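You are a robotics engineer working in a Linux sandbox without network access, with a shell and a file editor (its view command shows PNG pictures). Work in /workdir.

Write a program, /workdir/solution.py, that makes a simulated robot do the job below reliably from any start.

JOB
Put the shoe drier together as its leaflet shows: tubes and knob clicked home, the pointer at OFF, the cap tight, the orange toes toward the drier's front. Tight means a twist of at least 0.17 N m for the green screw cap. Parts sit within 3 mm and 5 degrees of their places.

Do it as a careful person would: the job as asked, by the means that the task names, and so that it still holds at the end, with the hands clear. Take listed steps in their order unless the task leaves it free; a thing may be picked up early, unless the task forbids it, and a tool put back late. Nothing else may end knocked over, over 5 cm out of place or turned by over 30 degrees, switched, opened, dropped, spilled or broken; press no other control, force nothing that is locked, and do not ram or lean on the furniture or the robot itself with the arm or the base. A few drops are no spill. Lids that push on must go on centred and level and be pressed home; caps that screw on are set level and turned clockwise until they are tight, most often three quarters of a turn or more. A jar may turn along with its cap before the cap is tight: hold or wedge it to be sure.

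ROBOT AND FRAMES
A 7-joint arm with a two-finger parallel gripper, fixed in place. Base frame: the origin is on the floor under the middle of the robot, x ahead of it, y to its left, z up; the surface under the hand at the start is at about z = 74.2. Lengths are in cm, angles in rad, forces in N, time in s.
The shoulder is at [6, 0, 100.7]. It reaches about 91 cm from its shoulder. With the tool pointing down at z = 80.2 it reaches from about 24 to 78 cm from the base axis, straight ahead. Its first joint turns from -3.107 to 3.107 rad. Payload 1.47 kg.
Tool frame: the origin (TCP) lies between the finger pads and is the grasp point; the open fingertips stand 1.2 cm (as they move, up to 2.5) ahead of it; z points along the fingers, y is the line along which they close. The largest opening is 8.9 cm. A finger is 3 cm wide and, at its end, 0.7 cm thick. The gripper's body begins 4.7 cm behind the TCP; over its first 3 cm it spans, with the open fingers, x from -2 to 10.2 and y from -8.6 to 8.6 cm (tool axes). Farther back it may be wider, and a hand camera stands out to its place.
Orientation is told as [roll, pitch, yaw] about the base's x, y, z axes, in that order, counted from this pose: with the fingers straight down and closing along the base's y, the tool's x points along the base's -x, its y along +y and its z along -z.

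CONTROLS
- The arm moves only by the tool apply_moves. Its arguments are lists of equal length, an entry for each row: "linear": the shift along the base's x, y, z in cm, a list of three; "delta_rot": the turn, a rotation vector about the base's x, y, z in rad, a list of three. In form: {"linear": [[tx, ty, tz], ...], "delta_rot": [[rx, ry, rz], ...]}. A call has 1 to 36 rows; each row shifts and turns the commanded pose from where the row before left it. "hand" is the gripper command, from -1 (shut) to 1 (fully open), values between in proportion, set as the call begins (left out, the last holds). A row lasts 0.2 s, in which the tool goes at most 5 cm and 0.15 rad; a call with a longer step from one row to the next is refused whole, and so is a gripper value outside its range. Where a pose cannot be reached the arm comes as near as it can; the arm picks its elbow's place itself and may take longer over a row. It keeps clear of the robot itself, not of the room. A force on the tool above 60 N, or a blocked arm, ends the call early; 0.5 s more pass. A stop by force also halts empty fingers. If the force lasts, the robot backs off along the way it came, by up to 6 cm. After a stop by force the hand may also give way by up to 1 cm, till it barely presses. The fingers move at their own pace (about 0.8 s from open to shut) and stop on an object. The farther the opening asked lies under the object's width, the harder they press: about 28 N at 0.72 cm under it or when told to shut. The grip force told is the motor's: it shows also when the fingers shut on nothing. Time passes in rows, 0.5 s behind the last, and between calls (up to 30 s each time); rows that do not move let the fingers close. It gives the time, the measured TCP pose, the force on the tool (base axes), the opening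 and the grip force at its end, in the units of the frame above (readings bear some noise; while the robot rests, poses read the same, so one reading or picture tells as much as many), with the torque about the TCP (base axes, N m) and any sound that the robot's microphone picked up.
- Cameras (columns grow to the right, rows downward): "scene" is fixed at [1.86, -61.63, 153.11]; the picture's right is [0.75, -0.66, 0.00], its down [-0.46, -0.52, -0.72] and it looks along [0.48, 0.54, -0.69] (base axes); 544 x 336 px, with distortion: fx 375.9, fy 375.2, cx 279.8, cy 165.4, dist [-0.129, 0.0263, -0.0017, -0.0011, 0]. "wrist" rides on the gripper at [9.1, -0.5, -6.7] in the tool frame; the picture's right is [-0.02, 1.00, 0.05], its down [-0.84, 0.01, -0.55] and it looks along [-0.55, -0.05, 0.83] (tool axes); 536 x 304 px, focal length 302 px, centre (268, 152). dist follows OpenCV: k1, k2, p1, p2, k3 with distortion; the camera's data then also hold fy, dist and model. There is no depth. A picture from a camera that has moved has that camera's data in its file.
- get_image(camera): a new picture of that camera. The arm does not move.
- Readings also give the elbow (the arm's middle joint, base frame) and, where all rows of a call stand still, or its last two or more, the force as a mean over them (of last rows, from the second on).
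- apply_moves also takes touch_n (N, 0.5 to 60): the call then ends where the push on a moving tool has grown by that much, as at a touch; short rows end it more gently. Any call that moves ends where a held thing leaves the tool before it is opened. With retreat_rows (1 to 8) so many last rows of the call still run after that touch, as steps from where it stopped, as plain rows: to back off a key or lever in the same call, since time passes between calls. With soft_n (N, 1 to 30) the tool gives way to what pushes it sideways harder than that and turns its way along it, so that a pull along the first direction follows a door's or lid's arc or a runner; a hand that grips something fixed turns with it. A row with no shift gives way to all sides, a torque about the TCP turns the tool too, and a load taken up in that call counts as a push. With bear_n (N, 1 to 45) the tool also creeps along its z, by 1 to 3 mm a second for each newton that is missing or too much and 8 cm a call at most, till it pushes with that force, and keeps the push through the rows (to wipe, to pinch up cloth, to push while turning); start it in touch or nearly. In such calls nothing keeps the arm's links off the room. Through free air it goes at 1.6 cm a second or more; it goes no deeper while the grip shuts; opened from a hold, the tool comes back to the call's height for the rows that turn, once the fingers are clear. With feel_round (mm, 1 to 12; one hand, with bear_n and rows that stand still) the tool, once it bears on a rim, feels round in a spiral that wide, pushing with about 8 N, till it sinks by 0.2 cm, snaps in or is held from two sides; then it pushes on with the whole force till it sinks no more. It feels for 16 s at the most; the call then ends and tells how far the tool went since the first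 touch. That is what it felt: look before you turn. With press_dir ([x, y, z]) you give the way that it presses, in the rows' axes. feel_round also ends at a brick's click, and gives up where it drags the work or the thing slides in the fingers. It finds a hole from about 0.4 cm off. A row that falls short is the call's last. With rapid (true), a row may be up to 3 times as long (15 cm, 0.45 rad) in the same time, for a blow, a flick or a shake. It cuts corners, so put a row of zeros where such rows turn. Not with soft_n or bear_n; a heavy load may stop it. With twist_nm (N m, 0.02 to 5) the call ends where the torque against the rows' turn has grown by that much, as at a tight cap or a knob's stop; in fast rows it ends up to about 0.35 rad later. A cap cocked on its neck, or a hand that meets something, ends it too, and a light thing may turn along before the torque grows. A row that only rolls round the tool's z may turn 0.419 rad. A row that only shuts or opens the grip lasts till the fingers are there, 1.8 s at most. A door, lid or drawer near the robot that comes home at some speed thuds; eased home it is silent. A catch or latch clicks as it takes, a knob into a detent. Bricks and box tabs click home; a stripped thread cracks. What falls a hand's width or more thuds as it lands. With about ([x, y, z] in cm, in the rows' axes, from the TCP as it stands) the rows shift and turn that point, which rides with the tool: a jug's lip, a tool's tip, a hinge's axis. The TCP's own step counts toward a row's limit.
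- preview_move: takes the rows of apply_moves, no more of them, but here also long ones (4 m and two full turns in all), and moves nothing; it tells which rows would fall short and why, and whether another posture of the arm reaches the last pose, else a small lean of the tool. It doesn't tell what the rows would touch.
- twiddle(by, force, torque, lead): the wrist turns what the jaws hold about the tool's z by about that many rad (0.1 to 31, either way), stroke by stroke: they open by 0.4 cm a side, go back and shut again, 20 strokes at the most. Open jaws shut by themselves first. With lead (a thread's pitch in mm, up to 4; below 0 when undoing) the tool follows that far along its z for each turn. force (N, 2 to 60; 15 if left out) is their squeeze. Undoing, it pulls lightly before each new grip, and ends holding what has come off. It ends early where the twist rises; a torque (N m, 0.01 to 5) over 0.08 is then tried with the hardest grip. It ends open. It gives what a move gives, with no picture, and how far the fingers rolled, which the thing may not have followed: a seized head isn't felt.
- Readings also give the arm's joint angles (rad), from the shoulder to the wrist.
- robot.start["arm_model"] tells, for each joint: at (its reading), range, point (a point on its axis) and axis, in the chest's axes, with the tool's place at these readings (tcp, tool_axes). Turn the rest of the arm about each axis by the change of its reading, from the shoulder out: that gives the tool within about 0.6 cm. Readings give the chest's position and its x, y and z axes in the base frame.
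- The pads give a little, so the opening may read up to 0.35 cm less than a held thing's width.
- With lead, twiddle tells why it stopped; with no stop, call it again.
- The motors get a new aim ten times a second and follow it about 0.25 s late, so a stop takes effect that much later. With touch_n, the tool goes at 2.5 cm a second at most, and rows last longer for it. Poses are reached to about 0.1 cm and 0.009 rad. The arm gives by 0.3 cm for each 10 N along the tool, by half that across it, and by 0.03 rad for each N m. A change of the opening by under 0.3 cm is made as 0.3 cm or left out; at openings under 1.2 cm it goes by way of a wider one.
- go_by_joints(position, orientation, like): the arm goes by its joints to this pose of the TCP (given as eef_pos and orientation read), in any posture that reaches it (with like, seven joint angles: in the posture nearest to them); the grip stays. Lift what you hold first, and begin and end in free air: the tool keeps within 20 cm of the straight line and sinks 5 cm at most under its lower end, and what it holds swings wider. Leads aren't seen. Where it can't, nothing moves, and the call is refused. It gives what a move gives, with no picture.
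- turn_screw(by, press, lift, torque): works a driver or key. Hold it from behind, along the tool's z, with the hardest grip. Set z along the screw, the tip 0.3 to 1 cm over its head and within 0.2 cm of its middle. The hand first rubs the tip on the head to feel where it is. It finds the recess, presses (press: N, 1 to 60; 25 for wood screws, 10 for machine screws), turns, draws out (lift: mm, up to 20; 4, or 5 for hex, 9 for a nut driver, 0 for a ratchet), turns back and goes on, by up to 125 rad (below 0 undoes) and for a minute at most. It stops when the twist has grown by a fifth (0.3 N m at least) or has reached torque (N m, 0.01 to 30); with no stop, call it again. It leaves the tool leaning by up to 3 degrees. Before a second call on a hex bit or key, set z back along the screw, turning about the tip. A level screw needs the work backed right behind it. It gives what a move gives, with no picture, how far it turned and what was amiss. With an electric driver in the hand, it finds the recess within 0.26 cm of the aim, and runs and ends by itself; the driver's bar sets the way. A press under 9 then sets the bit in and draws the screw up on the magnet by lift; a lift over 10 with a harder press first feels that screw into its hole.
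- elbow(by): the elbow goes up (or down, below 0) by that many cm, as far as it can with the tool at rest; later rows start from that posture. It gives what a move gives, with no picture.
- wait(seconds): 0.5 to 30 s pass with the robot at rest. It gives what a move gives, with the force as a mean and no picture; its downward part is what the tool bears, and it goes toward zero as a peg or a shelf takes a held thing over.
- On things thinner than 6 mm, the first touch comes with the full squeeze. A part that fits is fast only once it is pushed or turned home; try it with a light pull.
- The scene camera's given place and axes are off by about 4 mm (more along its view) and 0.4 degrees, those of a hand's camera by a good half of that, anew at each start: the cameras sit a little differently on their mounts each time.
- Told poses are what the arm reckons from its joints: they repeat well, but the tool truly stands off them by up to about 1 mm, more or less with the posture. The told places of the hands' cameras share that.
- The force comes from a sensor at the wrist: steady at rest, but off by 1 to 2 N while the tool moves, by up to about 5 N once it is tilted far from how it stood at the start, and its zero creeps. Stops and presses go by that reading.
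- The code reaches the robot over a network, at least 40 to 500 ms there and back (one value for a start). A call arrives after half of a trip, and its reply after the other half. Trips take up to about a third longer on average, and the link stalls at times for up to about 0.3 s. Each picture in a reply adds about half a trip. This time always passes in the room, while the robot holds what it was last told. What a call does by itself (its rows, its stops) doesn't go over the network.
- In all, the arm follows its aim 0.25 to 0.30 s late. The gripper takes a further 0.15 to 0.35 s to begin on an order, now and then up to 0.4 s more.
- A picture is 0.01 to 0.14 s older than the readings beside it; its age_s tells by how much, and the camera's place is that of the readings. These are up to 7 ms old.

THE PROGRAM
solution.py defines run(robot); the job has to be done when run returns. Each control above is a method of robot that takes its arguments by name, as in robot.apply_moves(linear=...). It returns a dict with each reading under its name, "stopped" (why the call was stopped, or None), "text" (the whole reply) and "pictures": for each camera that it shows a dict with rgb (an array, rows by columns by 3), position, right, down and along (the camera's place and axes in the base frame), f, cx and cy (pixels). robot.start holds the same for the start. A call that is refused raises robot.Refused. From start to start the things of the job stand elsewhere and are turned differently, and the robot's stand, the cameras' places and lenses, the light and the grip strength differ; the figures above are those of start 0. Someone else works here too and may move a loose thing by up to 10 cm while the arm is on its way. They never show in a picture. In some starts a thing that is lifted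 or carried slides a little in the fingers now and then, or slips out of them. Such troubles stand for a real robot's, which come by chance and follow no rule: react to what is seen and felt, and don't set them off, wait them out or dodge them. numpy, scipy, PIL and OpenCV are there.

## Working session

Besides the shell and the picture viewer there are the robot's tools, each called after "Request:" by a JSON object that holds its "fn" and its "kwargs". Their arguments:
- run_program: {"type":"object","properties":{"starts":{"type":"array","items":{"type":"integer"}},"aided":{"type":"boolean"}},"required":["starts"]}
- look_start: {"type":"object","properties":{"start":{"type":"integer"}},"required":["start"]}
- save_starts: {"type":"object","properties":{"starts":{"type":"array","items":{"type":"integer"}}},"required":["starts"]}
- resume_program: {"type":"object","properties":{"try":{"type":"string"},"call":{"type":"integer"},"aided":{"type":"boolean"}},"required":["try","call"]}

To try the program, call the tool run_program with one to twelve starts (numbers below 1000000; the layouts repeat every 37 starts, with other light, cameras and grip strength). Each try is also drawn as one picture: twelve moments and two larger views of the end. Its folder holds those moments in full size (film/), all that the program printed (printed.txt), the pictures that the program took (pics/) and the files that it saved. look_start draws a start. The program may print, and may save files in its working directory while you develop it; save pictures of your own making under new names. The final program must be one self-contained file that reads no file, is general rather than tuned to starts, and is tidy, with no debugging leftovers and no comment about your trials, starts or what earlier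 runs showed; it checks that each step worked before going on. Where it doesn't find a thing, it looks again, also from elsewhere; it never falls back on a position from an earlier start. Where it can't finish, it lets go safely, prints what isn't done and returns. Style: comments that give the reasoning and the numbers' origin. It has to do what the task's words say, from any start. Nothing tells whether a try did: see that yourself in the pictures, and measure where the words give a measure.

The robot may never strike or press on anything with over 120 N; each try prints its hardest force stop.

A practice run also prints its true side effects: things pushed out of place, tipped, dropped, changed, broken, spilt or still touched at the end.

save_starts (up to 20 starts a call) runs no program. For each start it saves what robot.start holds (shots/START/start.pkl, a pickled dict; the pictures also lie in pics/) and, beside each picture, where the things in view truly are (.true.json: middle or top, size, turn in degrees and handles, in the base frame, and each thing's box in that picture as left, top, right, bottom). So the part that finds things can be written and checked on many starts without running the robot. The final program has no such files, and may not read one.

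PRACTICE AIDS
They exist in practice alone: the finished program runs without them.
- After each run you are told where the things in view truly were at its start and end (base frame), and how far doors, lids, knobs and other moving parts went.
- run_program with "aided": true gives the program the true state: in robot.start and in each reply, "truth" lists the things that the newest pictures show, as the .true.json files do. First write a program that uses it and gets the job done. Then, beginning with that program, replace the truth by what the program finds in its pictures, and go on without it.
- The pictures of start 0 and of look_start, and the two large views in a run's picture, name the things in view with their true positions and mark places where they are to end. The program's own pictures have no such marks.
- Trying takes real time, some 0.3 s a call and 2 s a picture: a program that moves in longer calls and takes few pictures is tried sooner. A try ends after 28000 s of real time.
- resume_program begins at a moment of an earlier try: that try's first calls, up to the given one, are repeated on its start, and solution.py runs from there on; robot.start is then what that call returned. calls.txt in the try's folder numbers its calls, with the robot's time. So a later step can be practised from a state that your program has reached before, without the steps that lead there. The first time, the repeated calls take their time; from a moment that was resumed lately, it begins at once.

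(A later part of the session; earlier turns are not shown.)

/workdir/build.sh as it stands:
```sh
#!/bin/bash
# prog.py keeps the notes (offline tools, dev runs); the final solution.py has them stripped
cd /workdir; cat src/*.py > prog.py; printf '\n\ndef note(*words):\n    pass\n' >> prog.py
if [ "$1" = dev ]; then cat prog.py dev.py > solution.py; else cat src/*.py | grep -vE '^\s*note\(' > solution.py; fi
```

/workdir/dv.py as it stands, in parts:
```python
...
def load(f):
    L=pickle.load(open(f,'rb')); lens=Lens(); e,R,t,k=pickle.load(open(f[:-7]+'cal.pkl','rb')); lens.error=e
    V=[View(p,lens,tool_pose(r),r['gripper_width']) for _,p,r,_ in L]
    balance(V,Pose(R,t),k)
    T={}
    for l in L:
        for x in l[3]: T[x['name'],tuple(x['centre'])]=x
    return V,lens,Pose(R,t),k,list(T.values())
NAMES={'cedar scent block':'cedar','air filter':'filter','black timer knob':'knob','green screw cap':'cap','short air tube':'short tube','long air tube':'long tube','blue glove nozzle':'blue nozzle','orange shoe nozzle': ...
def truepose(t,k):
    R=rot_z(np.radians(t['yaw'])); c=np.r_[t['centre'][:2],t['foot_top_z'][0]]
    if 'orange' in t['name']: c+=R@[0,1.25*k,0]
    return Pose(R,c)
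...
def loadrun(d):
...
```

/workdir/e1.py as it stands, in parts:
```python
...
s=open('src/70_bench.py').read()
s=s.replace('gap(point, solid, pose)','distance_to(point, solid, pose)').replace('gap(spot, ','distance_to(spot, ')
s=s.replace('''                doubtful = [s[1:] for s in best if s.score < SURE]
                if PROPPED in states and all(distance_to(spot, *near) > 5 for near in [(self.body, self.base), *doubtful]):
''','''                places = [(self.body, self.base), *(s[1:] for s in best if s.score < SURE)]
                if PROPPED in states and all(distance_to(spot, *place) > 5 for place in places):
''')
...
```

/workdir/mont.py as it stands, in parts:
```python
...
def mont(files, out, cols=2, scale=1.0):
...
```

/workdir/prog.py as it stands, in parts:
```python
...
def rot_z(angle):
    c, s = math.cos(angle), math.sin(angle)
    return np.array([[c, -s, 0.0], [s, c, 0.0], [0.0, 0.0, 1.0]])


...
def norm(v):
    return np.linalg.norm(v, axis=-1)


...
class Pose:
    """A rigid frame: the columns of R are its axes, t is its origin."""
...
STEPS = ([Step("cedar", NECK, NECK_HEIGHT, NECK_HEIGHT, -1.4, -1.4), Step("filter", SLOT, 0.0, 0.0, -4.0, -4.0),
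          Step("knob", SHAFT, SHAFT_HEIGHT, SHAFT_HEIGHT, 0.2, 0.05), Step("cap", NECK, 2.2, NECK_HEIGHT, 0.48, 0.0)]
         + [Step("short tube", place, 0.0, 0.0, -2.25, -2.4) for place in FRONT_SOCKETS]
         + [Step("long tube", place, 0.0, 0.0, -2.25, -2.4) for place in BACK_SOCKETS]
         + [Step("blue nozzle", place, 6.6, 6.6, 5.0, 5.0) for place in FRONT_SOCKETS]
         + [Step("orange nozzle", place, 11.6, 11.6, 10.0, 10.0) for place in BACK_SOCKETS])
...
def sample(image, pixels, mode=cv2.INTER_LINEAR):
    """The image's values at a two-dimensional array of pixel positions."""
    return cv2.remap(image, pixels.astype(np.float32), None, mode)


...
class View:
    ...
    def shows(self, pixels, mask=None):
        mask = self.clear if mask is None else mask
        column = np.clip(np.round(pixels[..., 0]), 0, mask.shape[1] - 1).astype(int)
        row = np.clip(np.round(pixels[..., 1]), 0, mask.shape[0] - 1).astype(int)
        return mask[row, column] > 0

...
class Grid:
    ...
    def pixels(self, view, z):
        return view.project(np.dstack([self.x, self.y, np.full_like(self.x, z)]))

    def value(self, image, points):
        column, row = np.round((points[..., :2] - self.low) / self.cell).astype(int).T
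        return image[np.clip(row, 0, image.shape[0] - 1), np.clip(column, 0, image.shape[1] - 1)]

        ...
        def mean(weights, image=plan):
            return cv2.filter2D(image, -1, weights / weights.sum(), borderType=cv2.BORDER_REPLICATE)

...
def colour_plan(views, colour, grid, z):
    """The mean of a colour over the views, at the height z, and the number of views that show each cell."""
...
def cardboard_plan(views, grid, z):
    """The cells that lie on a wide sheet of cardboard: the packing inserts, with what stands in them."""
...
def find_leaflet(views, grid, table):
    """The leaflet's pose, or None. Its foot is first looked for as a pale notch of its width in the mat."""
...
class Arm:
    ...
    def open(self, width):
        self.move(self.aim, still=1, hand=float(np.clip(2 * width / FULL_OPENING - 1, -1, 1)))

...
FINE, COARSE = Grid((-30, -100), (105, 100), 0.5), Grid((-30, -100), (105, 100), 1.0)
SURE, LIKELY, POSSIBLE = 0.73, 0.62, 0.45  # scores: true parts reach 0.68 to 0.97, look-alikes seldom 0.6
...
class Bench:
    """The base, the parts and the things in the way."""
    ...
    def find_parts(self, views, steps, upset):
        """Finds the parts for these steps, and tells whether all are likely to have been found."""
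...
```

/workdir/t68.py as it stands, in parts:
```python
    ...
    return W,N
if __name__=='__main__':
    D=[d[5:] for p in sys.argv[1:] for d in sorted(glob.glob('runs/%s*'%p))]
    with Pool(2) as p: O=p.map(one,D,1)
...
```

Request:
{"fn": "run_program", "kwargs": {"starts": [1156,1076,1018,1051,1143,1080,1100,1081,1011,1147,1061,1013], "aided": true}}

```text
start 1156: the program ran to its end; ended at 89 s after 70 calls; force stops 0; side effects: none; picture: runs/043_start1156/film.png
truly, at the start (base frame, cm): shoe drier base middle [51.5, -4.5, 76.8], turned -103.0 degrees; orange shoe nozzle middle [71.9, 19.3, 77.5], turned 156.0 degrees; blue glove nozzle middle [52.8, 39.6, 77.3], turned 142.0 degrees; orange shoe nozzle middle [36.9, 1.3, 77.5], turned -28.0 degrees; blue glove nozzle middle [37.7, -44.6, 77.3], turned -126.0 degrees; air filter middle [33.7, -25.1, 77.1], turned 84.0 degrees; cedar scent block middle [31.8, 32.4, 75.0], turned 139.0 degrees; long air tube middle [51.0, -37.6, 81.3], turned -96.0 degrees; short air tube middle [56.7, 15.3, 78.7], turned 78.0 degrees; long air tube middle [58.8, 25.6, 81.3], turned -102.0 degrees; short air tube middle [52.2, -27.1, 78.7], turned -99.0 degrees; green screw cap middle [36.5, 21.2, 76.6], turned -143.0 degrees; black timer knob middle [32.5, -37.0, 76.1], turned -19.0 degrees; packing insert middle [48.3, 22.5, 74.1], turned -102.0 degrees
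truly, at the end (base frame, cm): shoe drier base middle [51.5, -4.5, 76.8], turned -103.0 degrees; orange shoe nozzle middle [71.9, 19.3, 77.5], turned 156.0 degrees; blue glove nozzle middle [52.8, 39.6, 77.3], turned 142.0 degrees; orange shoe nozzle middle [36.9, 1.3, 77.5], turned -28.0 degrees; blue glove nozzle middle [37.7, -44.6, 77.3], turned -126.0 degrees; air filter middle [33.7, -25.1, 77.1], turned 84.0 degrees; cedar scent block middle [31.8, 32.4, 75.0], turned 139.0 degrees; long air tube middle [51.0, -37.6, 81.3], turned -96.0 degrees; short air tube middle [56.7, 15.3, 78.7], turned 78.0 degrees; long air tube middle [58.8, 25.6, 81.3], turned -102.0 degrees; short air tube middle [52.2, -27.1, 78.7], turned -99.0 degrees; green screw cap middle [36.5, 21.2, 76.6], turned -143.0 degrees; black timer knob middle [32.5, -37.0, 76.1], turned -19.0 degrees
truly, parts that move: card box lid flap turns from 90 (shut) to 0 (open) degrees: 0 at the start, 0 to 0 on the way, 0 at the end; card box left lid wing turns from 90 (shut) to 0 (open) degrees: 0 at the start, 0 to 0 on the way, 0 at the end; card box lid turns from 90 (shut) to 0 (open) degrees: 0 at the start, 0 to 0 on the way, 0 at the end; card box left back ear turns from 90 (shut) to 0 (open) degrees: 0 at the start, 0 to 0 on the way, 0 at the end

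start 1076: the program ran to its end; ended at 82 s after 71 calls; force stops 0; side effects: none; picture: runs/043_start1076/film.png
truly, at the start (base frame, cm): shoe drier base middle [48.7, -0.8, 76.9], turned -104.0 degrees; orange shoe nozzle middle [50.6, 47.4, 77.6], turned -146.0 degrees; blue glove nozzle middle [49.8, 22.7, 78.2], turned 90.0 degrees; orange shoe nozzle middle [33.6, -1.1, 77.6], turned 162.0 degrees; blue glove nozzle middle [42.3, -34.5, 78.2], turned 67.0 degrees; air filter middle [37.6, -20.9, 77.2], turned 67.0 degrees; cedar scent block middle [30.4, 25.7, 75.0], turned 91.0 degrees; long air tube middle [59.2, 33.3, 81.4], turned 90.0 degrees; short air tube middle [50.8, -38.1, 78.7], turned -113.0 degrees; long air tube middle [59.1, 22.7, 81.4], turned -91.0 degrees; short air tube middle [55.0, -28.3, 78.7], turned 67.0 degrees; green screw cap middle [37.8, 21.8, 76.7], turned -105.0 degrees; black timer knob middle [34.3, -29.6, 76.2], turned -161.0 degrees; packing insert middle [43.9, -29.4, 74.1], turned -113.0 degrees
truly, at the end (base frame, cm): shoe drier base middle [48.7, -0.8, 76.9], turned -104.0 degrees; orange shoe nozzle middle [50.6, 47.4, 77.6], turned -146.0 degrees; blue glove nozzle middle [49.8, 22.7, 78.2], turned 90.0 degrees; cedar scent block middle [30.4, 25.7, 75.0], turned 91.0 degrees; long air tube middle [59.2, 33.3, 81.4], turned 90.0 degrees; short air tube middle [50.8, -38.1, 78.7], turned -113.0 degrees; long air tube middle [59.1, 22.7, 81.4], turned -91.0 degrees; short air tube middle [55.0, -28.3, 78.7], turned 67.0 degrees; green screw cap middle [37.8, 21.8, 76.7], turned -105.0 degrees
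truly, parts that move: card box left lid wing turns from 90 (shut) to 0 (open) degrees: 0 at the start, 0 to 0 on the way, 0 at the end; card box lid flap turns from 90 (shut) to 0 (open) degrees: 0 at the start, 0 to 0 on the way, 0 at the end; card box lid turns from 90 (shut) to 0 (open) degrees: 0 at the start, 0 to 0 on the way, 0 at the end; card box left back ear turns from 90 (shut) to 0 (open) degrees: 0 at the start, 0 to 0 on the way, 0 at the end

start 1018: the program ran to its end; ended at 93 s after 67 calls; force stops 0; side effects: none; picture: runs/043_start1018/film.png
truly, at the start (base frame, cm): shoe drier base middle [33.2, 45.4, 76.5], turned -139.0 degrees; orange shoe nozzle middle [20.7, 75.1, 77.1], turned 48.0 degrees; blue glove nozzle middle [18.7, 50.4, 76.9], turned 97.0 degrees; orange shoe nozzle middle [22.4, 32.9, 77.1], turned -19.0 degrees; blue glove nozzle middle [52.4, 47.0, 76.9], turned -108.0 degrees; air filter middle [45.3, 19.7, 76.7], turned 139.0 degrees; cedar scent block middle [1.9, 44.2, 74.8], turned -46.0 degrees; long air tube middle [14.1, 69.1, 80.4], turned -26.0 degrees; short air tube middle [5.8, 73.1, 78.1], turned -26.0 degrees; long air tube middle [55.8, 32.3, 80.4], turned 140.0 degrees; short air tube middle [62.9, 26.3, 78.1], turned 140.0 degrees; green screw cap middle [5.3, 53.5, 76.3], turned -48.0 degrees; black timer knob middle [52.3, 11.8, 75.8], turned 18.0 degrees; packing insert middle [53.9, 22.8, 74.1], turned -40.0 degrees
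truly, at the end (base frame, cm): shoe drier base middle [33.2, 45.4, 76.5], turned -139.0 degrees; orange shoe nozzle middle [20.7, 75.1, 77.1], turned 48.0 degrees; blue glove nozzle middle [18.7, 50.4, 76.9], turned 97.0 degrees; orange shoe nozzle middle [22.4, 32.9, 77.1], turned -19.0 degrees; blue glove nozzle middle [52.4, 47.0, 76.9], turned -108.0 degrees; air filter middle [45.3, 19.7, 76.7], turned 139.0 degrees; cedar scent block middle [1.9, 44.2, 74.8], turned -46.0 degrees; long air tube middle [14.1, 69.1, 80.4], turned -26.0 degrees; short air tube middle [5.8, 73.1, 78.1], turned -26.0 degrees; long air tube middle [55.8, 32.3, 80.4], turned 140.0 degrees; short air tube middle [62.9, 26.3, 78.1], turned 140.0 degrees; green screw cap middle [5.3, 53.5, 76.3], turned -48.0 degrees; black timer knob middle [52.3, 11.8, 75.8], turned 18.0 degrees
truly, parts that move: card box left lid wing turns from 90 (shut) to 0 (open) degrees: 0 at the start, 0 to 0 on the way, 0 at the end; card box left back ear turns from 90 (shut) to 0 (open) degrees: 0 at the start, 0 to 0 on the way, 0 at the end; card box lid flap turns from 90 (shut) to 0 (open) degrees: 0 at the start, 0 to 0 on the way, 0 at the end

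start 1051: the program ran to its end; ended at 106 s after 71 calls; force stops 0; side effects: none; picture: runs/043_start1051/film.png
truly, at the start (base frame, cm): shoe drier base middle [52.2, 16.8, 77.4], turned -97.0 degrees; orange shoe nozzle middle [33.0, 56.5, 78.1], turned -41.0 degrees; blue glove nozzle middle [60.6, 53.4, 77.8], turned 46.0 degrees; orange shoe nozzle middle [35.0, 8.5, 78.1], turned -177.0 degrees; blue glove nozzle middle [31.8, 0.7, 77.8], turned -52.0 degrees; air filter middle [40.2, -8.2, 77.7], turned 101.0 degrees; cedar scent block middle [38.2, 21.2, 75.8], turned 27.0 degrees; long air tube middle [45.7, 45.2, 81.5], turned 103.0 degrees; short air tube middle [58.5, -14.3, 79.1], turned -78.0 degrees; long air tube middle [47.9, 36.0, 81.5], turned 102.0 degrees; short air tube middle [56.7, -5.0, 79.1], turned -79.0 degrees; green screw cap middle [29.4, 31.6, 77.3], turned 69.0 degrees; black timer knob middle [42.4, -15.4, 76.8], turned -80.0 degrees; packing insert middle [38.3, 38.7, 75.0], turned -77.0 degrees; packing insert middle [49.0, -11.3, 75.0], turned -79.0 degrees; shoe drier leaflet middle [76.5, 19.8, 87.3], turned -81.0 degrees
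truly, at the end (base frame, cm): shoe drier base middle [52.2, 16.8, 77.4], turned -97.0 degrees; orange shoe nozzle middle [33.0, 56.5, 78.1], turned -41.0 degrees; blue glove nozzle middle [60.6, 53.4, 77.8], turned 46.0 degrees; orange shoe nozzle middle [35.0, 8.5, 78.1], turned -177.0 degrees; blue glove nozzle middle [31.8, 0.7, 77.8], turned -52.0 degrees; air filter middle [40.2, -8.2, 77.7], turned 101.0 degrees; cedar scent block middle [38.2, 21.2, 75.8], turned 27.0 degrees; long air tube middle [45.7, 45.2, 81.5], turned 103.0 degrees; short air tube middle [58.5, -14.3, 79.1], turned -78.0 degrees; long air tube middle [47.9, 36.0, 81.5], turned 102.0 degrees; short air tube middle [56.7, -5.0, 79.1], turned -79.0 degrees; green screw cap middle [29.4, 31.6, 77.3], turned 69.0 degrees; black timer knob middle [42.4, -15.4, 76.8], turned -80.0 degrees
truly, parts that move: card box lid flap turns from 90 (shut) to 0 (open) degrees: 0 at the start, 0 to 0 on the way, 0 at the end; card box left lid wing turns from 90 (shut) to 0 (open) degrees: 0 at the start, 0 to 0 on the way, 0 at the end; card box left back ear turns from 90 (shut) to 0 (open) degrees: 0 at the start, 0 to 0 on the way, 0 at the end; card box lid turns from 90 (shut) to 0 (open) degrees: 0 at the start, 0 to 0 on the way, 0 at the end

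start 1143: the program ran to its end; ended at 89 s after 71 calls; force stops 0; side effects: none; picture: runs/043_start1143/film.png
truly, at the start (base frame, cm): shoe drier base middle [52.4, -10.4, 76.4], turned -43.0 degrees; orange shoe nozzle middle [73.2, 22.5, 77.1], turned -175.0 degrees; blue glove nozzle middle [32.3, -2.3, 76.8], turned -114.0 degrees; orange shoe nozzle middle [60.5, -28.0, 77.1], turned -117.0 degrees; blue glove nozzle middle [67.0, -39.2, 76.8], turned -16.0 degrees; air filter middle [32.5, -31.4, 76.7], turned 95.0 degrees; cedar scent block middle [67.3, 21.6, 74.8], turned -19.0 degrees; long air tube middle [49.7, -39.3, 80.4], turned 95.0 degrees; short air tube middle [48.9, -30.0, 78.0], turned -85.0 degrees; long air tube middle [57.9, 18.2, 80.4], turned -82.0 degrees; short air tube middle [56.4, 27.3, 78.0], turned 98.0 degrees; green screw cap middle [41.6, 16.8, 76.3], turned -62.0 degrees; black timer knob middle [35.7, -40.0, 75.8], turned 117.0 degrees; packing insert middle [40.8, -35.4, 74.1], turned -85.0 degrees; laundry detergent middle [28.2, -65.1, 87.5], turned 100.0 degrees
truly, at the end (base frame, cm): shoe drier base middle [52.4, -10.4, 76.4], turned -43.0 degrees; orange shoe nozzle middle [73.2, 22.5, 77.1], turned -175.0 degrees; orange shoe nozzle middle [60.5, -28.0, 77.1], turned -117.0 degrees; blue glove nozzle middle [67.0, -39.2, 76.8], turned -16.0 degrees; cedar scent block middle [67.3, 21.6, 74.8], turned -19.0 degrees; long air tube middle [57.9, 18.2, 80.4], turned -82.0 degrees; short air tube middle [56.4, 27.3, 78.0], turned 98.0 degrees; green screw cap middle [41.6, 16.8, 76.3], turned -62.0 degrees
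truly, parts that move: card box left lid wing turns from 90 (shut) to 0 (open) degrees: 0 at the start, 0 to 0 on the way, 0 at the end; card box left back ear turns from 90 (shut) to 0 (open) degrees: 0 at the start, 0 to 0 on the way, 0 at the end; card box lid flap turns from 90 (shut) to 0 (open) degrees: 0 at the start, 0 to 0 on the way, 0 at the end

start 1080: the program ran to its end; ended at 90 s after 71 calls; force stops 0; side effects: none; picture: runs/043_start1080/film.png
truly, at the start (base frame, cm): shoe drier base middle [52.5, -0.1, 77.6], turned -78.0 degrees; orange shoe nozzle middle [39.1, 16.9, 78.2], turned 112.0 degrees; blue glove nozzle middle [64.9, 11.0, 78.0], turned -71.0 degrees; orange shoe nozzle middle [71.1, -21.2, 78.2], turned 162.0 degrees; blue glove nozzle middle [32.6, 0.7, 78.0], turned -56.0 degrees; air filter middle [36.2, -21.7, 77.8], turned 101.0 degrees; cedar scent block middle [64.0, 19.6, 75.9], turned -157.0 degrees; long air tube middle [49.8, 41.2, 81.6], turned 96.0 degrees; short air tube middle [52.8, -18.5, 79.2], turned 100.0 degrees; long air tube middle [50.8, 31.7, 81.6], turned 97.0 degrees; short air tube middle [54.6, -27.8, 79.2], turned 101.0 degrees; green screw cap middle [31.8, 31.1, 77.4], turned 107.0 degrees; black timer knob middle [37.3, -30.0, 76.9], turned -80.0 degrees; packing insert middle [45.1, -24.8, 75.1], turned -79.0 degrees
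truly, at the end (base frame, cm): shoe drier base middle [52.5, -0.1, 77.6], turned -78.0 degrees; orange shoe nozzle middle [39.1, 16.9, 78.2], turned 112.0 degrees; blue glove nozzle middle [64.9, 11.0, 78.0], turned -71.0 degrees; orange shoe nozzle middle [71.1, -21.2, 78.2], turned 162.0 degrees; air filter middle [36.2, -21.7, 77.8], turned 101.0 degrees; cedar scent block middle [64.0, 19.6, 75.9], turned -157.0 degrees; long air tube middle [49.8, 41.2, 81.6], turned 96.0 degrees; short air tube middle [52.8, -18.5, 79.2], turned 100.0 degrees; long air tube middle [50.8, 31.7, 81.6], turned 97.0 degrees; short air tube middle [54.6, -27.8, 79.2], turned 101.0 degrees; green screw cap middle [31.8, 31.1, 77.4], turned 107.0 degrees; black timer knob middle [37.3, -30.0, 76.9], turned -80.0 degrees; air freshener can middle [45.5, 58.0, 84.9], turned -112.0 degrees; packing insert middle [41.6, 35.5, 75.1], turned -84.0 degrees
truly, parts that move: card box lid flap turns from 90 (shut) to 0 (open) degrees: 0 at the start, 0 to 0 on the way, 0 at the end; card box lid turns from 90 (shut) to 0 (open) degrees: 0 at the start, 0 to 0 on the way, 0 at the end; card box left lid wing turns from 90 (shut) to 0 (open) degrees: 0 at the start, 0 to 0 on the way, 0 at the end; card box left back ear turns from 90 (shut) to 0 (open) degrees: 0 at the start, 0 to 0 on the way, 0 at the end

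start 1100: the program ran to its end; ended at 110 s after 71 calls; force stops 0; side effects: none; picture: runs/043_start1100/film.png
truly, at the start (base frame, cm): shoe drier base middle [43.9, -47.7, 77.5], turned -43.0 degrees; orange shoe nozzle middle [71.9, -3.1, 78.2], turned -34.0 degrees; blue glove nozzle middle [30.7, -38.0, 77.9], turned 135.0 degrees; orange shoe nozzle middle [47.2, -74.5, 78.2], turned -142.0 degrees; blue glove nozzle middle [35.4, -25.5, 77.9], turned 109.0 degrees; air filter middle [16.5, -45.8, 77.8], turned 55.0 degrees; cedar scent block middle [52.2, -8.6, 75.7], turned -153.0 degrees; long air tube middle [25.4, -64.0, 81.7], turned 53.0 degrees; short air tube middle [72.5, -26.9, 79.2], turned 62.0 degrees; long air tube middle [31.0, -55.8, 81.7], turned 55.0 degrees; short air tube middle [67.8, -35.6, 79.2], turned 64.0 degrees; green screw cap middle [51.4, -29.7, 77.3], turned -29.0 degrees; black timer knob middle [8.2, -54.2, 76.8], turned -179.0 degrees; packing insert middle [20.7, -54.7, 74.9], turned -125.0 degrees; laundry detergent middle [-2.3, -76.8, 88.3], turned 62.0 degrees
truly, at the end (base frame, cm): shoe drier base middle [43.9, -47.7, 77.5], turned -43.0 degrees; orange shoe nozzle middle [71.9, -3.1, 78.2], turned -34.0 degrees; blue glove nozzle middle [30.7, -38.0, 77.9], turned 135.0 degrees; orange shoe nozzle middle [47.2, -74.5, 78.2], turned -142.0 degrees; blue glove nozzle middle [35.4, -25.5, 77.9], turned 109.0 degrees; air filter middle [16.5, -45.8, 77.8], turned 55.0 degrees; cedar scent block middle [52.2, -8.6, 75.7], turned -153.0 degrees; long air tube middle [25.4, -64.0, 81.7], turned 53.0 degrees; short air tube middle [72.5, -26.9, 79.2], turned 62.0 degrees; long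 air tube middle [31.0, -55.8, 81.7], turned 55.0 degrees; short air tube middle [67.8, -35.6, 79.2], turned 64.0 degrees; green screw cap middle [51.4, -29.7, 77.3], turned -29.0 degrees; black timer knob middle [8.2, -54.2, 76.8], turned -179.0 degrees
truly, parts that move: card box left lid wing turns from 90 (shut) to 0 (open) degrees: 0 at the start, 0 to 0 on the way, 0 at the end

start 1081: the program ran to its end; ended at 115 s after 69 calls; force stops 0; side effects: none; picture: runs/043_start1081/film.png
truly, at the start (base frame, cm): shoe drier base middle [42.4, 47.7, 78.1], turned -25.0 degrees; orange shoe nozzle middle [7.4, 68.0, 78.8], turned 42.0 degrees; blue glove nozzle middle [24.0, 38.0, 78.6], turned -126.0 degrees; orange shoe nozzle middle [35.3, 30.9, 78.8], turned -174.0 degrees; blue glove nozzle middle [62.5, 43.9, 78.6], turned 146.0 degrees; air filter middle [47.6, 19.8, 78.4], turned 134.0 degrees; cedar scent block middle [18.3, 35.7, 76.3], turned -33.0 degrees; long air tube middle [20.1, 70.6, 82.5], turned 141.0 degrees; short air tube middle [61.0, 32.6, 79.9], turned -47.0 degrees; long air tube middle [68.3, 25.1, 82.5], turned -46.0 degrees; short air tube middle [28.2, 64.0, 79.9], turned 142.0 degrees; green screw cap middle [14.9, 48.6, 77.9], turned 149.0 degrees; black timer knob middle [55.1, 14.5, 77.4], turned -4.0 degrees; packing insert middle [57.7, 22.2, 75.4], turned -46.0 degrees
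truly, at the end (base frame, cm): shoe drier base middle [42.4, 47.7, 78.1], turned -25.0 degrees; orange shoe nozzle middle [7.4, 68.0, 78.8], turned 42.0 degrees; blue glove nozzle middle [24.0, 38.0, 78.6], turned -126.0 degrees; orange shoe nozzle middle [35.3, 30.9, 78.8], turned -174.0 degrees; air filter middle [47.6, 19.8, 78.4], turned 134.0 degrees; cedar scent block middle [18.3, 35.7, 76.3], turned -33.0 degrees; long air tube middle [20.1, 70.6, 82.5], turned 141.0 degrees; short air tube middle [61.0, 32.6, 79.9], turned -47.0 degrees; long air tube middle [68.3, 25.1, 82.5], turned -46.0 degrees; short air tube middle [28.2, 64.0, 79.9], turned 142.0 degrees; green screw cap middle [14.9, 48.6, 77.9], turned 149.0 degrees; black timer knob middle [55.1, 14.5, 77.4], turned -4.0 degrees; packing insert middle [18.1, 59.8, 75.4], turned -39.0 degrees
truly, parts that move: card box left lid wing turns from 90 (shut) to 0 (open) degrees: 0 at the start, 0 to 0 on the way, 0 at the end; card box left back ear turns from 90 (shut) to 0 (open) degrees: 0 at the start, 0 to 0 on the way, 0 at the end; card box lid flap turns from 90 (shut) to 0 (open) degrees: 0 at the start, 0 to 0 on the way, 0 at the end

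start 1011: the program ran to its end; ended at 88 s after 69 calls; force stops 0; side effects: none; picture: runs/043_start1011/film.png
truly, at the start (base frame, cm): shoe drier base middle [42.2, 46.3, 78.4], turned -44.0 degrees; orange shoe nozzle middle [29.9, 29.4, 79.1], turned 79.0 degrees; blue glove nozzle middle [38.2, 32.8, 78.8], turned 176.0 degrees; orange shoe nozzle middle [68.7, 16.3, 79.1], turned -121.0 degrees; blue glove nozzle middle [66.5, 36.5, 78.8], turned 150.0 degrees; air filter middle [27.8, 63.8, 78.7], turned -42.0 degrees; cedar scent block middle [11.6, 74.4, 76.6], turned 171.0 degrees; long air tube middle [53.4, 10.9, 82.7], turned -45.0 degrees; short air tube middle [46.2, 18.2, 80.2], turned -45.0 degrees; long air tube middle [8.1, 57.1, 82.7], turned 138.0 degrees; short air tube middle [15.8, 50.3, 80.2], turned 138.0 degrees; green screw cap middle [60.4, 31.0, 78.2], turned 108.0 degrees; black timer knob middle [18.5, 69.1, 77.7], turned 118.0 degrees; packing insert middle [18.2, 60.7, 75.8], turned 138.0 degrees
truly, at the end (base frame, cm): shoe drier base middle [42.2, 46.3, 78.4], turned -44.0 degrees; orange shoe nozzle middle [29.9, 29.4, 79.1], turned 79.0 degrees; blue glove nozzle middle [38.2, 32.8, 78.8], turned 176.0 degrees; orange shoe nozzle middle [68.7, 16.3, 79.1], turned -121.0 degrees; blue glove nozzle middle [66.5, 36.5, 78.8], turned 150.0 degrees; air filter middle [27.8, 63.8, 78.7], turned -42.0 degrees; cedar scent block middle [11.6, 74.4, 76.6], turned 171.0 degrees; long air tube middle [53.4, 10.9, 82.7], turned -45.0 degrees; short air tube middle [46.2, 18.2, 80.2], turned -45.0 degrees; long air tube middle [8.1, 57.1, 82.7], turned 138.0 degrees; short air tube middle [15.8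, 50.3, 80.2], turned 138.0 degrees; green screw cap middle [60.4, 31.0, 78.2], turned 108.0 degrees; black timer knob middle [18.5, 69.1, 77.7], turned 118.0 degrees
truly, parts that move: card box lid flap turns from 90 (shut) to 0 (open) degrees: 0 at the start, 0 to 0 on the way, 0 at the end; card box left lid wing turns from 90 (shut) to 0 (open) degrees: 0 at the start, 0 to 0 on the way, 0 at the end; card box left back ear turns from 90 (shut) to 0 (open) degrees: 0 at the start, 0 to 0 on the way, 0 at the end

start 1147: the program ran to its end; ended at 73 s after 70 calls; force stops 0; side effects: none; picture: runs/043_start1147/film.png
truly, at the start (base frame, cm): shoe drier base middle [54.1, -11.5, 77.6], turned -120.0 degrees; orange shoe nozzle middle [67.6, 23.7, 78.2], turned -74.0 degrees; blue glove nozzle middle [36.2, -1.4, 78.0], turned 69.0 degrees; orange shoe nozzle middle [34.7, -8.2, 78.2], turned 165.0 degrees; blue glove nozzle middle [40.7, -38.6, 78.7], turned 68.0 degrees; air filter middle [36.3, -26.8, 77.8], turned 67.0 degrees; cedar scent block middle [46.6, 38.2, 75.9], turned -48.0 degrees; long air tube middle [55.5, 24.6, 81.5], turned 103.0 degrees; short air tube middle [51.7, -32.9, 79.2], turned 70.0 degrees; long air tube middle [57.7, 15.5, 81.5], turned 101.0 degrees; short air tube middle [48.2, -41.6, 79.2], turned 68.0 degrees; green screw cap middle [40.4, 13.7, 77.4], turned 37.0 degrees; black timer knob middle [32.5, -33.0, 76.9], turned -30.0 degrees; packing insert middle [48.2, 18.1, 75.2], turned -77.0 degrees; air freshener can middle [53.1, 52.8, 85.0], turned -42.0 degrees
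truly, at the end (base frame, cm): shoe drier base middle [54.1, -11.5, 77.6], turned -120.0 degrees; orange shoe nozzle middle [67.6, 23.7, 78.2], turned -74.0 degrees; blue glove nozzle middle [36.2, -1.4, 78.0], turned 69.0 degrees; orange shoe nozzle middle [34.7, -8.2, 78.2], turned 165.0 degrees; blue glove nozzle middle [40.7, -38.6, 78.7], turned 68.0 degrees; air filter middle [36.3, -26.8, 77.8], turned 67.0 degrees; cedar scent block middle [46.6, 38.2, 75.9], turned -48.0 degrees; long air tube middle [55.5, 24.6, 81.5], turned 103.0 degrees; short air tube middle [51.7, -32.9, 79.2], turned 70.0 degrees; long air tube middle [57.7, 15.5, 81.5], turned 101.0 degrees; short air tube middle [48.2, -41.6, 79.2], turned 68.0 degrees; green screw cap middle [40.4, 13.7, 77.4], turned 37.0 degrees; black timer knob middle [32.5, -33.0, 76.9], turned -30.0 degrees; air freshener can middle [53.1, 52.8, 85.0], turned -42.0 degrees
truly, parts that move: card box lid flap turns from 90 (shut) to 0 (open) degrees: 0 at the start, 0 to 0 on the way, 0 at the end; card box left lid wing turns from 90 (shut) to 0 (open) degrees: 0 at the start, 0 to 0 on the way, 0 at the end; card box left back ear turns from 90 (shut) to 0 (open) degrees: 0 at the start, 0 to 0 on the way, 0 at the end

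start 1061: the program ran to its end; ended at 113 s after 69 calls; force stops 0; side effects: none; picture: runs/043_start1061/film.png
truly, at the start (base frame, cm): shoe drier base middle [45.3, 40.4, 77.5], turned 151.0 degrees; orange shoe nozzle middle [19.3, 66.2, 79.1], turned -70.0 degrees; blue glove nozzle middle [22.8, 41.5, 77.9], turned 134.0 degrees; orange shoe nozzle middle [26.1, 28.3, 78.2], turned -180.0 degrees; blue glove nozzle middle [30.7, 17.2, 77.9], turned -62.0 degrees; air filter middle [47.5, 18.1, 77.8], turned 106.0 degrees; cedar scent block middle [2.6, 51.0, 75.6], turned -15.0 degrees; long air tube middle [29.2, 69.8, 82.0], turned 110.0 degrees; short air tube middle [32.8, 59.8, 79.3], turned 110.0 degrees; long air tube middle [68.5, 13.1, 82.0], turned -74.0 degrees; short air tube middle [65.6, 23.4, 79.3], turned -74.0 degrees; green screw cap middle [12.5, 54.2, 77.3], turned 3.0 degrees; black timer knob middle [49.6, 6.0, 76.8], turned 125.0 degrees; packing insert middle [21.8, 61.5, 74.8], turned -70.0 degrees; packing insert middle [57.6, 15.5, 74.8], turned -74.0 degrees; shoe drier leaflet middle [66.5, 62.5, 87.0], turned -49.0 degrees
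truly, at the end (base frame, cm): shoe drier base middle [45.3, 40.4, 77.5], turned 151.0 degrees; orange shoe nozzle middle [19.3, 66.2, 79.1], turned -70.0 degrees; blue glove nozzle middle [22.8, 41.5, 77.9], turned 134.0 degrees; orange shoe nozzle middle [26.1, 28.3, 78.2], turned -180.0 degrees; blue glove nozzle middle [30.7, 17.2, 77.9], turned -62.0 degrees; air filter middle [47.5, 18.1, 77.8], turned 106.0 degrees; cedar scent block middle [2.6, 51.0, 75.6], turned -15.0 degrees; long air tube middle [29.2, 69.8, 82.0], turned 110.0 degrees; short air tube middle [32.8, 59.8, 79.3], turned 110.0 degrees; long air tube middle [68.5, 13.1, 82.0], turned -74.0 degrees; short air tube middle [65.6, 23.4, 79.3], turned -74.0 degrees; green screw cap middle [12.5, 54.2, 77.3], turned 3.0 degrees; black timer knob middle [49.6, 6.0, 76.8], turned 125.0 degrees; air freshener can middle [-6.5, 69.4, 84.5], turned -85.0 degrees; packing insert middle [21.8, 61.5, 74.8], turned -70.0 degrees
truly, parts that move: card box lid flap turns from 90 (shut) to 0 (open) degrees: 0 at the start, 0 to 0 on the way, 0 at the end; card box left lid wing turns from 90 (shut) to 0 (open) degrees: 0 at the start, 0 to 0 on the way, 0 at the end; card box left back ear turns from 90 (shut) to 0 (open) degrees: 0 at the start, 0 to 0 on the way, 0 at the end

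start 1013: the program ran to its end; ended at 113 s after 70 calls; force stops 0; side effects: none; picture: runs/043_start1013/film.png
truly, at the start (base frame, cm): shoe drier base middle [54.8, 0.8, 78.0], turned -80.0 degrees; orange shoe nozzle middle [53.9, 48.1, 78.8], turned -68.0 degrees; blue glove nozzle middle [62.7, 47.6, 78.5], turned -5.0 degrees; orange shoe nozzle middle [41.1, 2.1, 78.8], turned -31.0 degrees; blue glove nozzle middle [67.2, -21.0, 78.5], turned -152.0 degrees; air filter middle [57.3, 25.6, 78.3], turned -91.0 degrees; cedar scent block middle [40.6, 45.9, 76.1], turned -113.0 degrees; long air tube middle [37.0, -31.4, 82.6], turned -92.0 degrees; short air tube middle [38.2, 25.8, 79.9], turned -90.0 degrees; long air tube middle [37.3, -20.6, 82.6], turned -92.0 degrees; short air tube middle [38.3, 36.6, 79.9], turned -91.0 degrees; green screw cap middle [57.6, -20.1, 77.8], turned 106.0 degrees; black timer knob middle [58.0, 34.9, 77.3], turned -71.0 degrees; packing insert middle [48.2, 31.1, 75.2], turned 89.0 degrees
truly, at the end (base frame, cm): shoe drier base middle [54.8, 0.8, 78.0], turned -80.0 degrees; orange shoe nozzle middle [53.9, 48.1, 78.8], turned -68.0 degrees; blue glove nozzle middle [62.7, 47.6, 78.5], turned -5.0 degrees; orange shoe nozzle middle [41.1, 2.1, 78.8], turned -31.0 degrees; blue glove nozzle middle [67.2, -21.0, 78.5], turned -152.0 degrees; air filter middle [57.3, 25.6, 78.3], turned -91.0 degrees; cedar scent block middle [40.6, 45.9, 76.1], turned -113.0 degrees; long air tube middle [37.0, -31.4, 82.6], turned -92.0 degrees; short air tube middle [38.2, 25.8, 79.9], turned -90.0 degrees; long air tube middle [37.3, -20.6, 82.6], turned -92.0 degrees; short air tube middle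 [38.3, 36.6, 79.9], turned -91.0 degrees; green screw cap middle [57.6, -20.1, 77.8], turned 106.0 degrees; black timer knob middle [58.0, 34.9, 77.3], turned -71.0 degrees
truly, parts that move: card box lid flap turns from 90 (shut) to 0 (open) degrees: 0 at the start, 0 to 0 on the way, 0 at the end; card box left lid wing turns from 90 (shut) to 0 (open) degrees: 0 at the start, 0 to 0 on the way, 0 at the end; card box left back ear turns from 90 (shut) to 0 (open) degrees: 0 at the start, 0 to 0 on the way, 0 at the end; card box lid turns from 90 (shut) to 0 (open) degrees: 0 at the start, 0 to 0 on the way, 0 at the end
```

```bash
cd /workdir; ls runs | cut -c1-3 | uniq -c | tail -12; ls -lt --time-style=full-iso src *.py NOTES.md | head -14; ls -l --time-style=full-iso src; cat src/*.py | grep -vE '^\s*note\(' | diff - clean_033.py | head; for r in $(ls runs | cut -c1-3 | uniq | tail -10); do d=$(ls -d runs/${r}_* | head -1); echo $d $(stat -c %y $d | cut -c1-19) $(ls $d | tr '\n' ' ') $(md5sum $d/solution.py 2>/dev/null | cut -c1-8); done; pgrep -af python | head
```

```text
      1 024
      1 025
      1 026
      1 027
     12 028
      4 029
      4 030
     12 031
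     12 032
     12 033
      4 034
     12 043
-rw-r--r-- 1 agent agent   4700 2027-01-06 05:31:36.447909599 +0000 NOTES.md
-rw-r--r-- 1 agent agent 124215 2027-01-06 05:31:36.336695452 +0000 solution.py
-rw-r--r-- 1 agent agent 121412 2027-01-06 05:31:36.328718847 +0000 prog.py
-rw-r--r-- 1 agent agent    180 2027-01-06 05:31:36.307909593 +0000 dev_sv.py
-rw-r--r-- 1 agent agent   1936 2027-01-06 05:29:25.051904057 +0000 t71.py
-rw-r--r-- 1 agent agent   1194 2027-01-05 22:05:43.862781220 +0000 t70.py
-rw-r--r-- 1 agent agent 119826 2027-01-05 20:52:02.236469144 +0000 clean_033.py
-rw-r--r-- 1 agent agent   2193 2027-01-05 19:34:13.785950991 +0000 unused.py
-rw-r--r-- 1 agent agent   2043 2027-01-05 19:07:42.033851142 +0000 e.py
-rw-r--r-- 1 agent agent   2024 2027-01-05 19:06:31.506780987 +0000 t68.py
-rw-r--r-- 1 agent agent    392 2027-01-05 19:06:14.857258398 +0000 t67.py
-rw-r--r-- 1 agent agent   1605 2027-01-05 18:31:11.929766298 +0000 t66.py
-rw-r--r-- 1 agent agent   1332 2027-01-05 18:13:03.287238732 +0000 t65.py
-rw-r--r-- 1 agent agent    961 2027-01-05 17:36:05.592198604 +0000 t64.py
total 144
-rw-r--r-- 1 agent agent   864 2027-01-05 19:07:42.055848647 +0000 00_head.py
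-rw-r--r-- 1 agent agent  2364 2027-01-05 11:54:54.430457958 +0000 10_geometry.py
-rw-r--r-- 1 agent agent 10932 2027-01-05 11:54:54.431464749 +0000 20_shapes.py
-rw-r--r-- 1 agent agent  7170 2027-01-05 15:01:46.518907953 +0000 30_armmodel.py
-rw-r--r-- 1 agent agent 16343 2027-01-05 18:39:00.666148935 +0000 40_views.py
-rw-r--r-- 1 agent agent 14113 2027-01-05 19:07:42.051305404 +0000 50_finding.py
-rw-r--r-- 1 agent agent  6574 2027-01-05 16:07:01.000865517 +0000 60_arm.py
-rw-r--r-- 1 agent agent 16881 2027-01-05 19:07:42.049814033 +0000 70_bench.py
-rw-r--r-- 1 agent agent 12313 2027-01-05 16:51:03.223467810 +0000 80_grasps.py
-rw-r--r-- 1 agent agent  4947 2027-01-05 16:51:03.221201249 +0000 85_survey.py
-rw-r--r-- 1 agent agent 20359 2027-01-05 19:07:42.053864456 +0000 88_hand.py
-rw-r--r-- 1 agent agent  8523 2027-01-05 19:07:42.054541626 +0000 90_job.py
runs/026_start136 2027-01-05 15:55:37 calls.txt film film.png pics printed.txt solution.py cb715838
runs/027_start136 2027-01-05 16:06:35 calls.txt film film.png pics printed.txt solution.py b4b18f68
runs/028_start145 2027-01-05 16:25:11 calls.txt film film.png log.pkl pics printed.txt solution.py trace.txt 819bbad3
runs/029_start19 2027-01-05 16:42:36 calls.txt film film.png log.pkl pics printed.txt solution.py trace.txt e9c9286f
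runs/030_start11 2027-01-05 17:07:05 calls.txt film film.png log.pkl pics printed.txt solution.py trace.txt 38d86682
runs/031_start157 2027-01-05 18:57:05 calls.txt film film.png log.pkl pics printed.txt solution.py trace.txt 01225f72
runs/032_start169 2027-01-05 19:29:20 calls.txt film film.png log.pkl pics printed.txt solution.py trace.txt 92a71eed
runs/033_start181 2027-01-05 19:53:49 calls.txt film film.png pics printed.txt solution.py 58a82736
runs/034_start186 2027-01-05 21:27:45 calls.txt film film.png log.pkl pics printed.txt solution.py trace.txt 92a71eed
runs/043_start1011 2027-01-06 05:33:59 calls.txt film film.png log.pkl pics printed.txt solution.py trace.txt bd14754c
```

```bash
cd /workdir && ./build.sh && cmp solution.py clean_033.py
cat > t72.py <<'EOF'
# finding against the truth on survey-only runs
from dv import *
import prog
from multiprocessing import Pool
def truths(d,R):
    T={}
    for x in [t for r in R for t in r.truth or []]+[t for f in glob.glob('shots/%s/pics/*.true.json'%d.split('start')[1]) for t in json.load(open(f))['things']]:
        if not any(n==x['name'] and norm(np.subtract(c,x['centre']))<1 for n,c in T): T[x['name'],tuple(x['centre'])]=x
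    return list(T.values())
def setup(d):
    R=loadrun(d); r=next(r for r in R if r.base); n=next((i for i,x in enumerate(R) if x.parts),len(R))
    V=[x.v for x in R[1:n] if x.v.tool is not None]; first=len([x for x in R[1:r.i] if x.v.tool is not None])
    return Bench(r.base,r.k),V,first,truths(d,R[:n])
def one(d):
    b,V,first,T=setup(d); N=[]; prog.note=lambda *w: N.append(w); t=time.process_time(); out=[]
    if not b.find_parts(V[:first],STEPS,set()): out.append('WIDER'); b.find_parts(V,STEPS,set())
    t=time.process_time()-t; sc=[w[1] for w in N if w[0]=='scores'][-1]
    for x in T:
        if x['name']=='packing insert':
            P=Pose(rot_z(np.radians(x['yaw'])),x['centre'])(np.array([(a,c,0) for a in np.linspace(-.46,.46,15) for c in np.linspace(-.46,.46,15)])*x['size'])
            c=FINE.value(b.inserts,P).mean()
            if c<.93: out.append('insert%.2f'%c)
        if x['name'] in NAMES:
            n=NAMES[x['name']]; p=truepose(x,b.scale); e,s=min(((norm(q.t-p.t),s) for (k,q),s in zip(b.loose,sc) if k.name==n),default=(99,0))
            if e>.4: out.append('MISS %s %.1f/%.2f'%(n,e,s))
            elif s<SURE: out.append('%s %.2f'%(n,s))
    return d,'area %.2f'%(b.inserts.sum()*.25/(2*21*28*b.scale**2)),'cpu%d'%t,', '.join(out)
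if __name__=='__main__':
    D=[d[5:] for p in sys.argv[1:] for d in sorted(glob.glob('runs/%s*'%p))]
    with Pool(2) as p:
        for o in p.imap(one,D): print(*o,flush=True)
EOF
timeout 570 python3 t72.py 043 034_start191 034_start192
```

```text
043_start1011 area 4.56 cpu30 
043_start1013 area 3.36 cpu31 
043_start1018 area 4.19 cpu28 
043_start1051 area 3.39 cpu120 blue nozzle 0.67, filter 0.70
043_start1061 area 3.34 cpu29 
043_start1076 area 3.01 cpu26 
043_start1080 area 3.23 cpu29 
043_start1081 area 3.77 cpu27 
043_start1100 area 4.67 cpu30 
043_start1143 area 4.62 cpu25 
043_start1147 area 5.43 cpu29 
043_start1156 area 3.73 cpu28 
```

```bash
cd /workdir && cat > t73.py <<'EOF'
from t72 import *
ims=[];ms=[]
for d in sys.argv[1:]:
    b,V,first,T=setup(d); V=V[:first]; G=FINE; z=b.insert_top
    tot=np.zeros((*G.x.shape,3)); cnt=np.zeros(G.x.shape)
    for v in V:
        px=G.pixels(v,z); s=v.shows(px); tot+=s[...,None]*sample(v.rgb*v.lens.gain,px); cnt+=s
    rgb=tot/np.maximum(cnt,1)[...,None]
    b.leaflet=find_leaflet(V,COARSE,b.table)
    ins=cardboard_plan(V,G,z) if not hasattr(b,'find_inserts') else b.find_inserts(V)
    m=np.dstack([colour_plan(V,n,G,z)[0] for n in ('pale','mat','wood')])*255
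    m=np.ascontiguousarray(m.astype(np.uint8)); im=np.ascontiguousarray(rgb[...,::-1].clip(0,255).astype(np.uint8))
    for a in (m,im): cv2.drawContours(a,cv2.findContours(ins,1,1)[0],-1,(255,255,255),1)
    ims.append(im); ms.append(m)
mont(ims+ms,'v/a.png',len(ims),1.3)
EOF
timeout 400 python3 t73.py 034_start192 043_start1156 043_start1018 043_start1100
```

```text
(no output)
```

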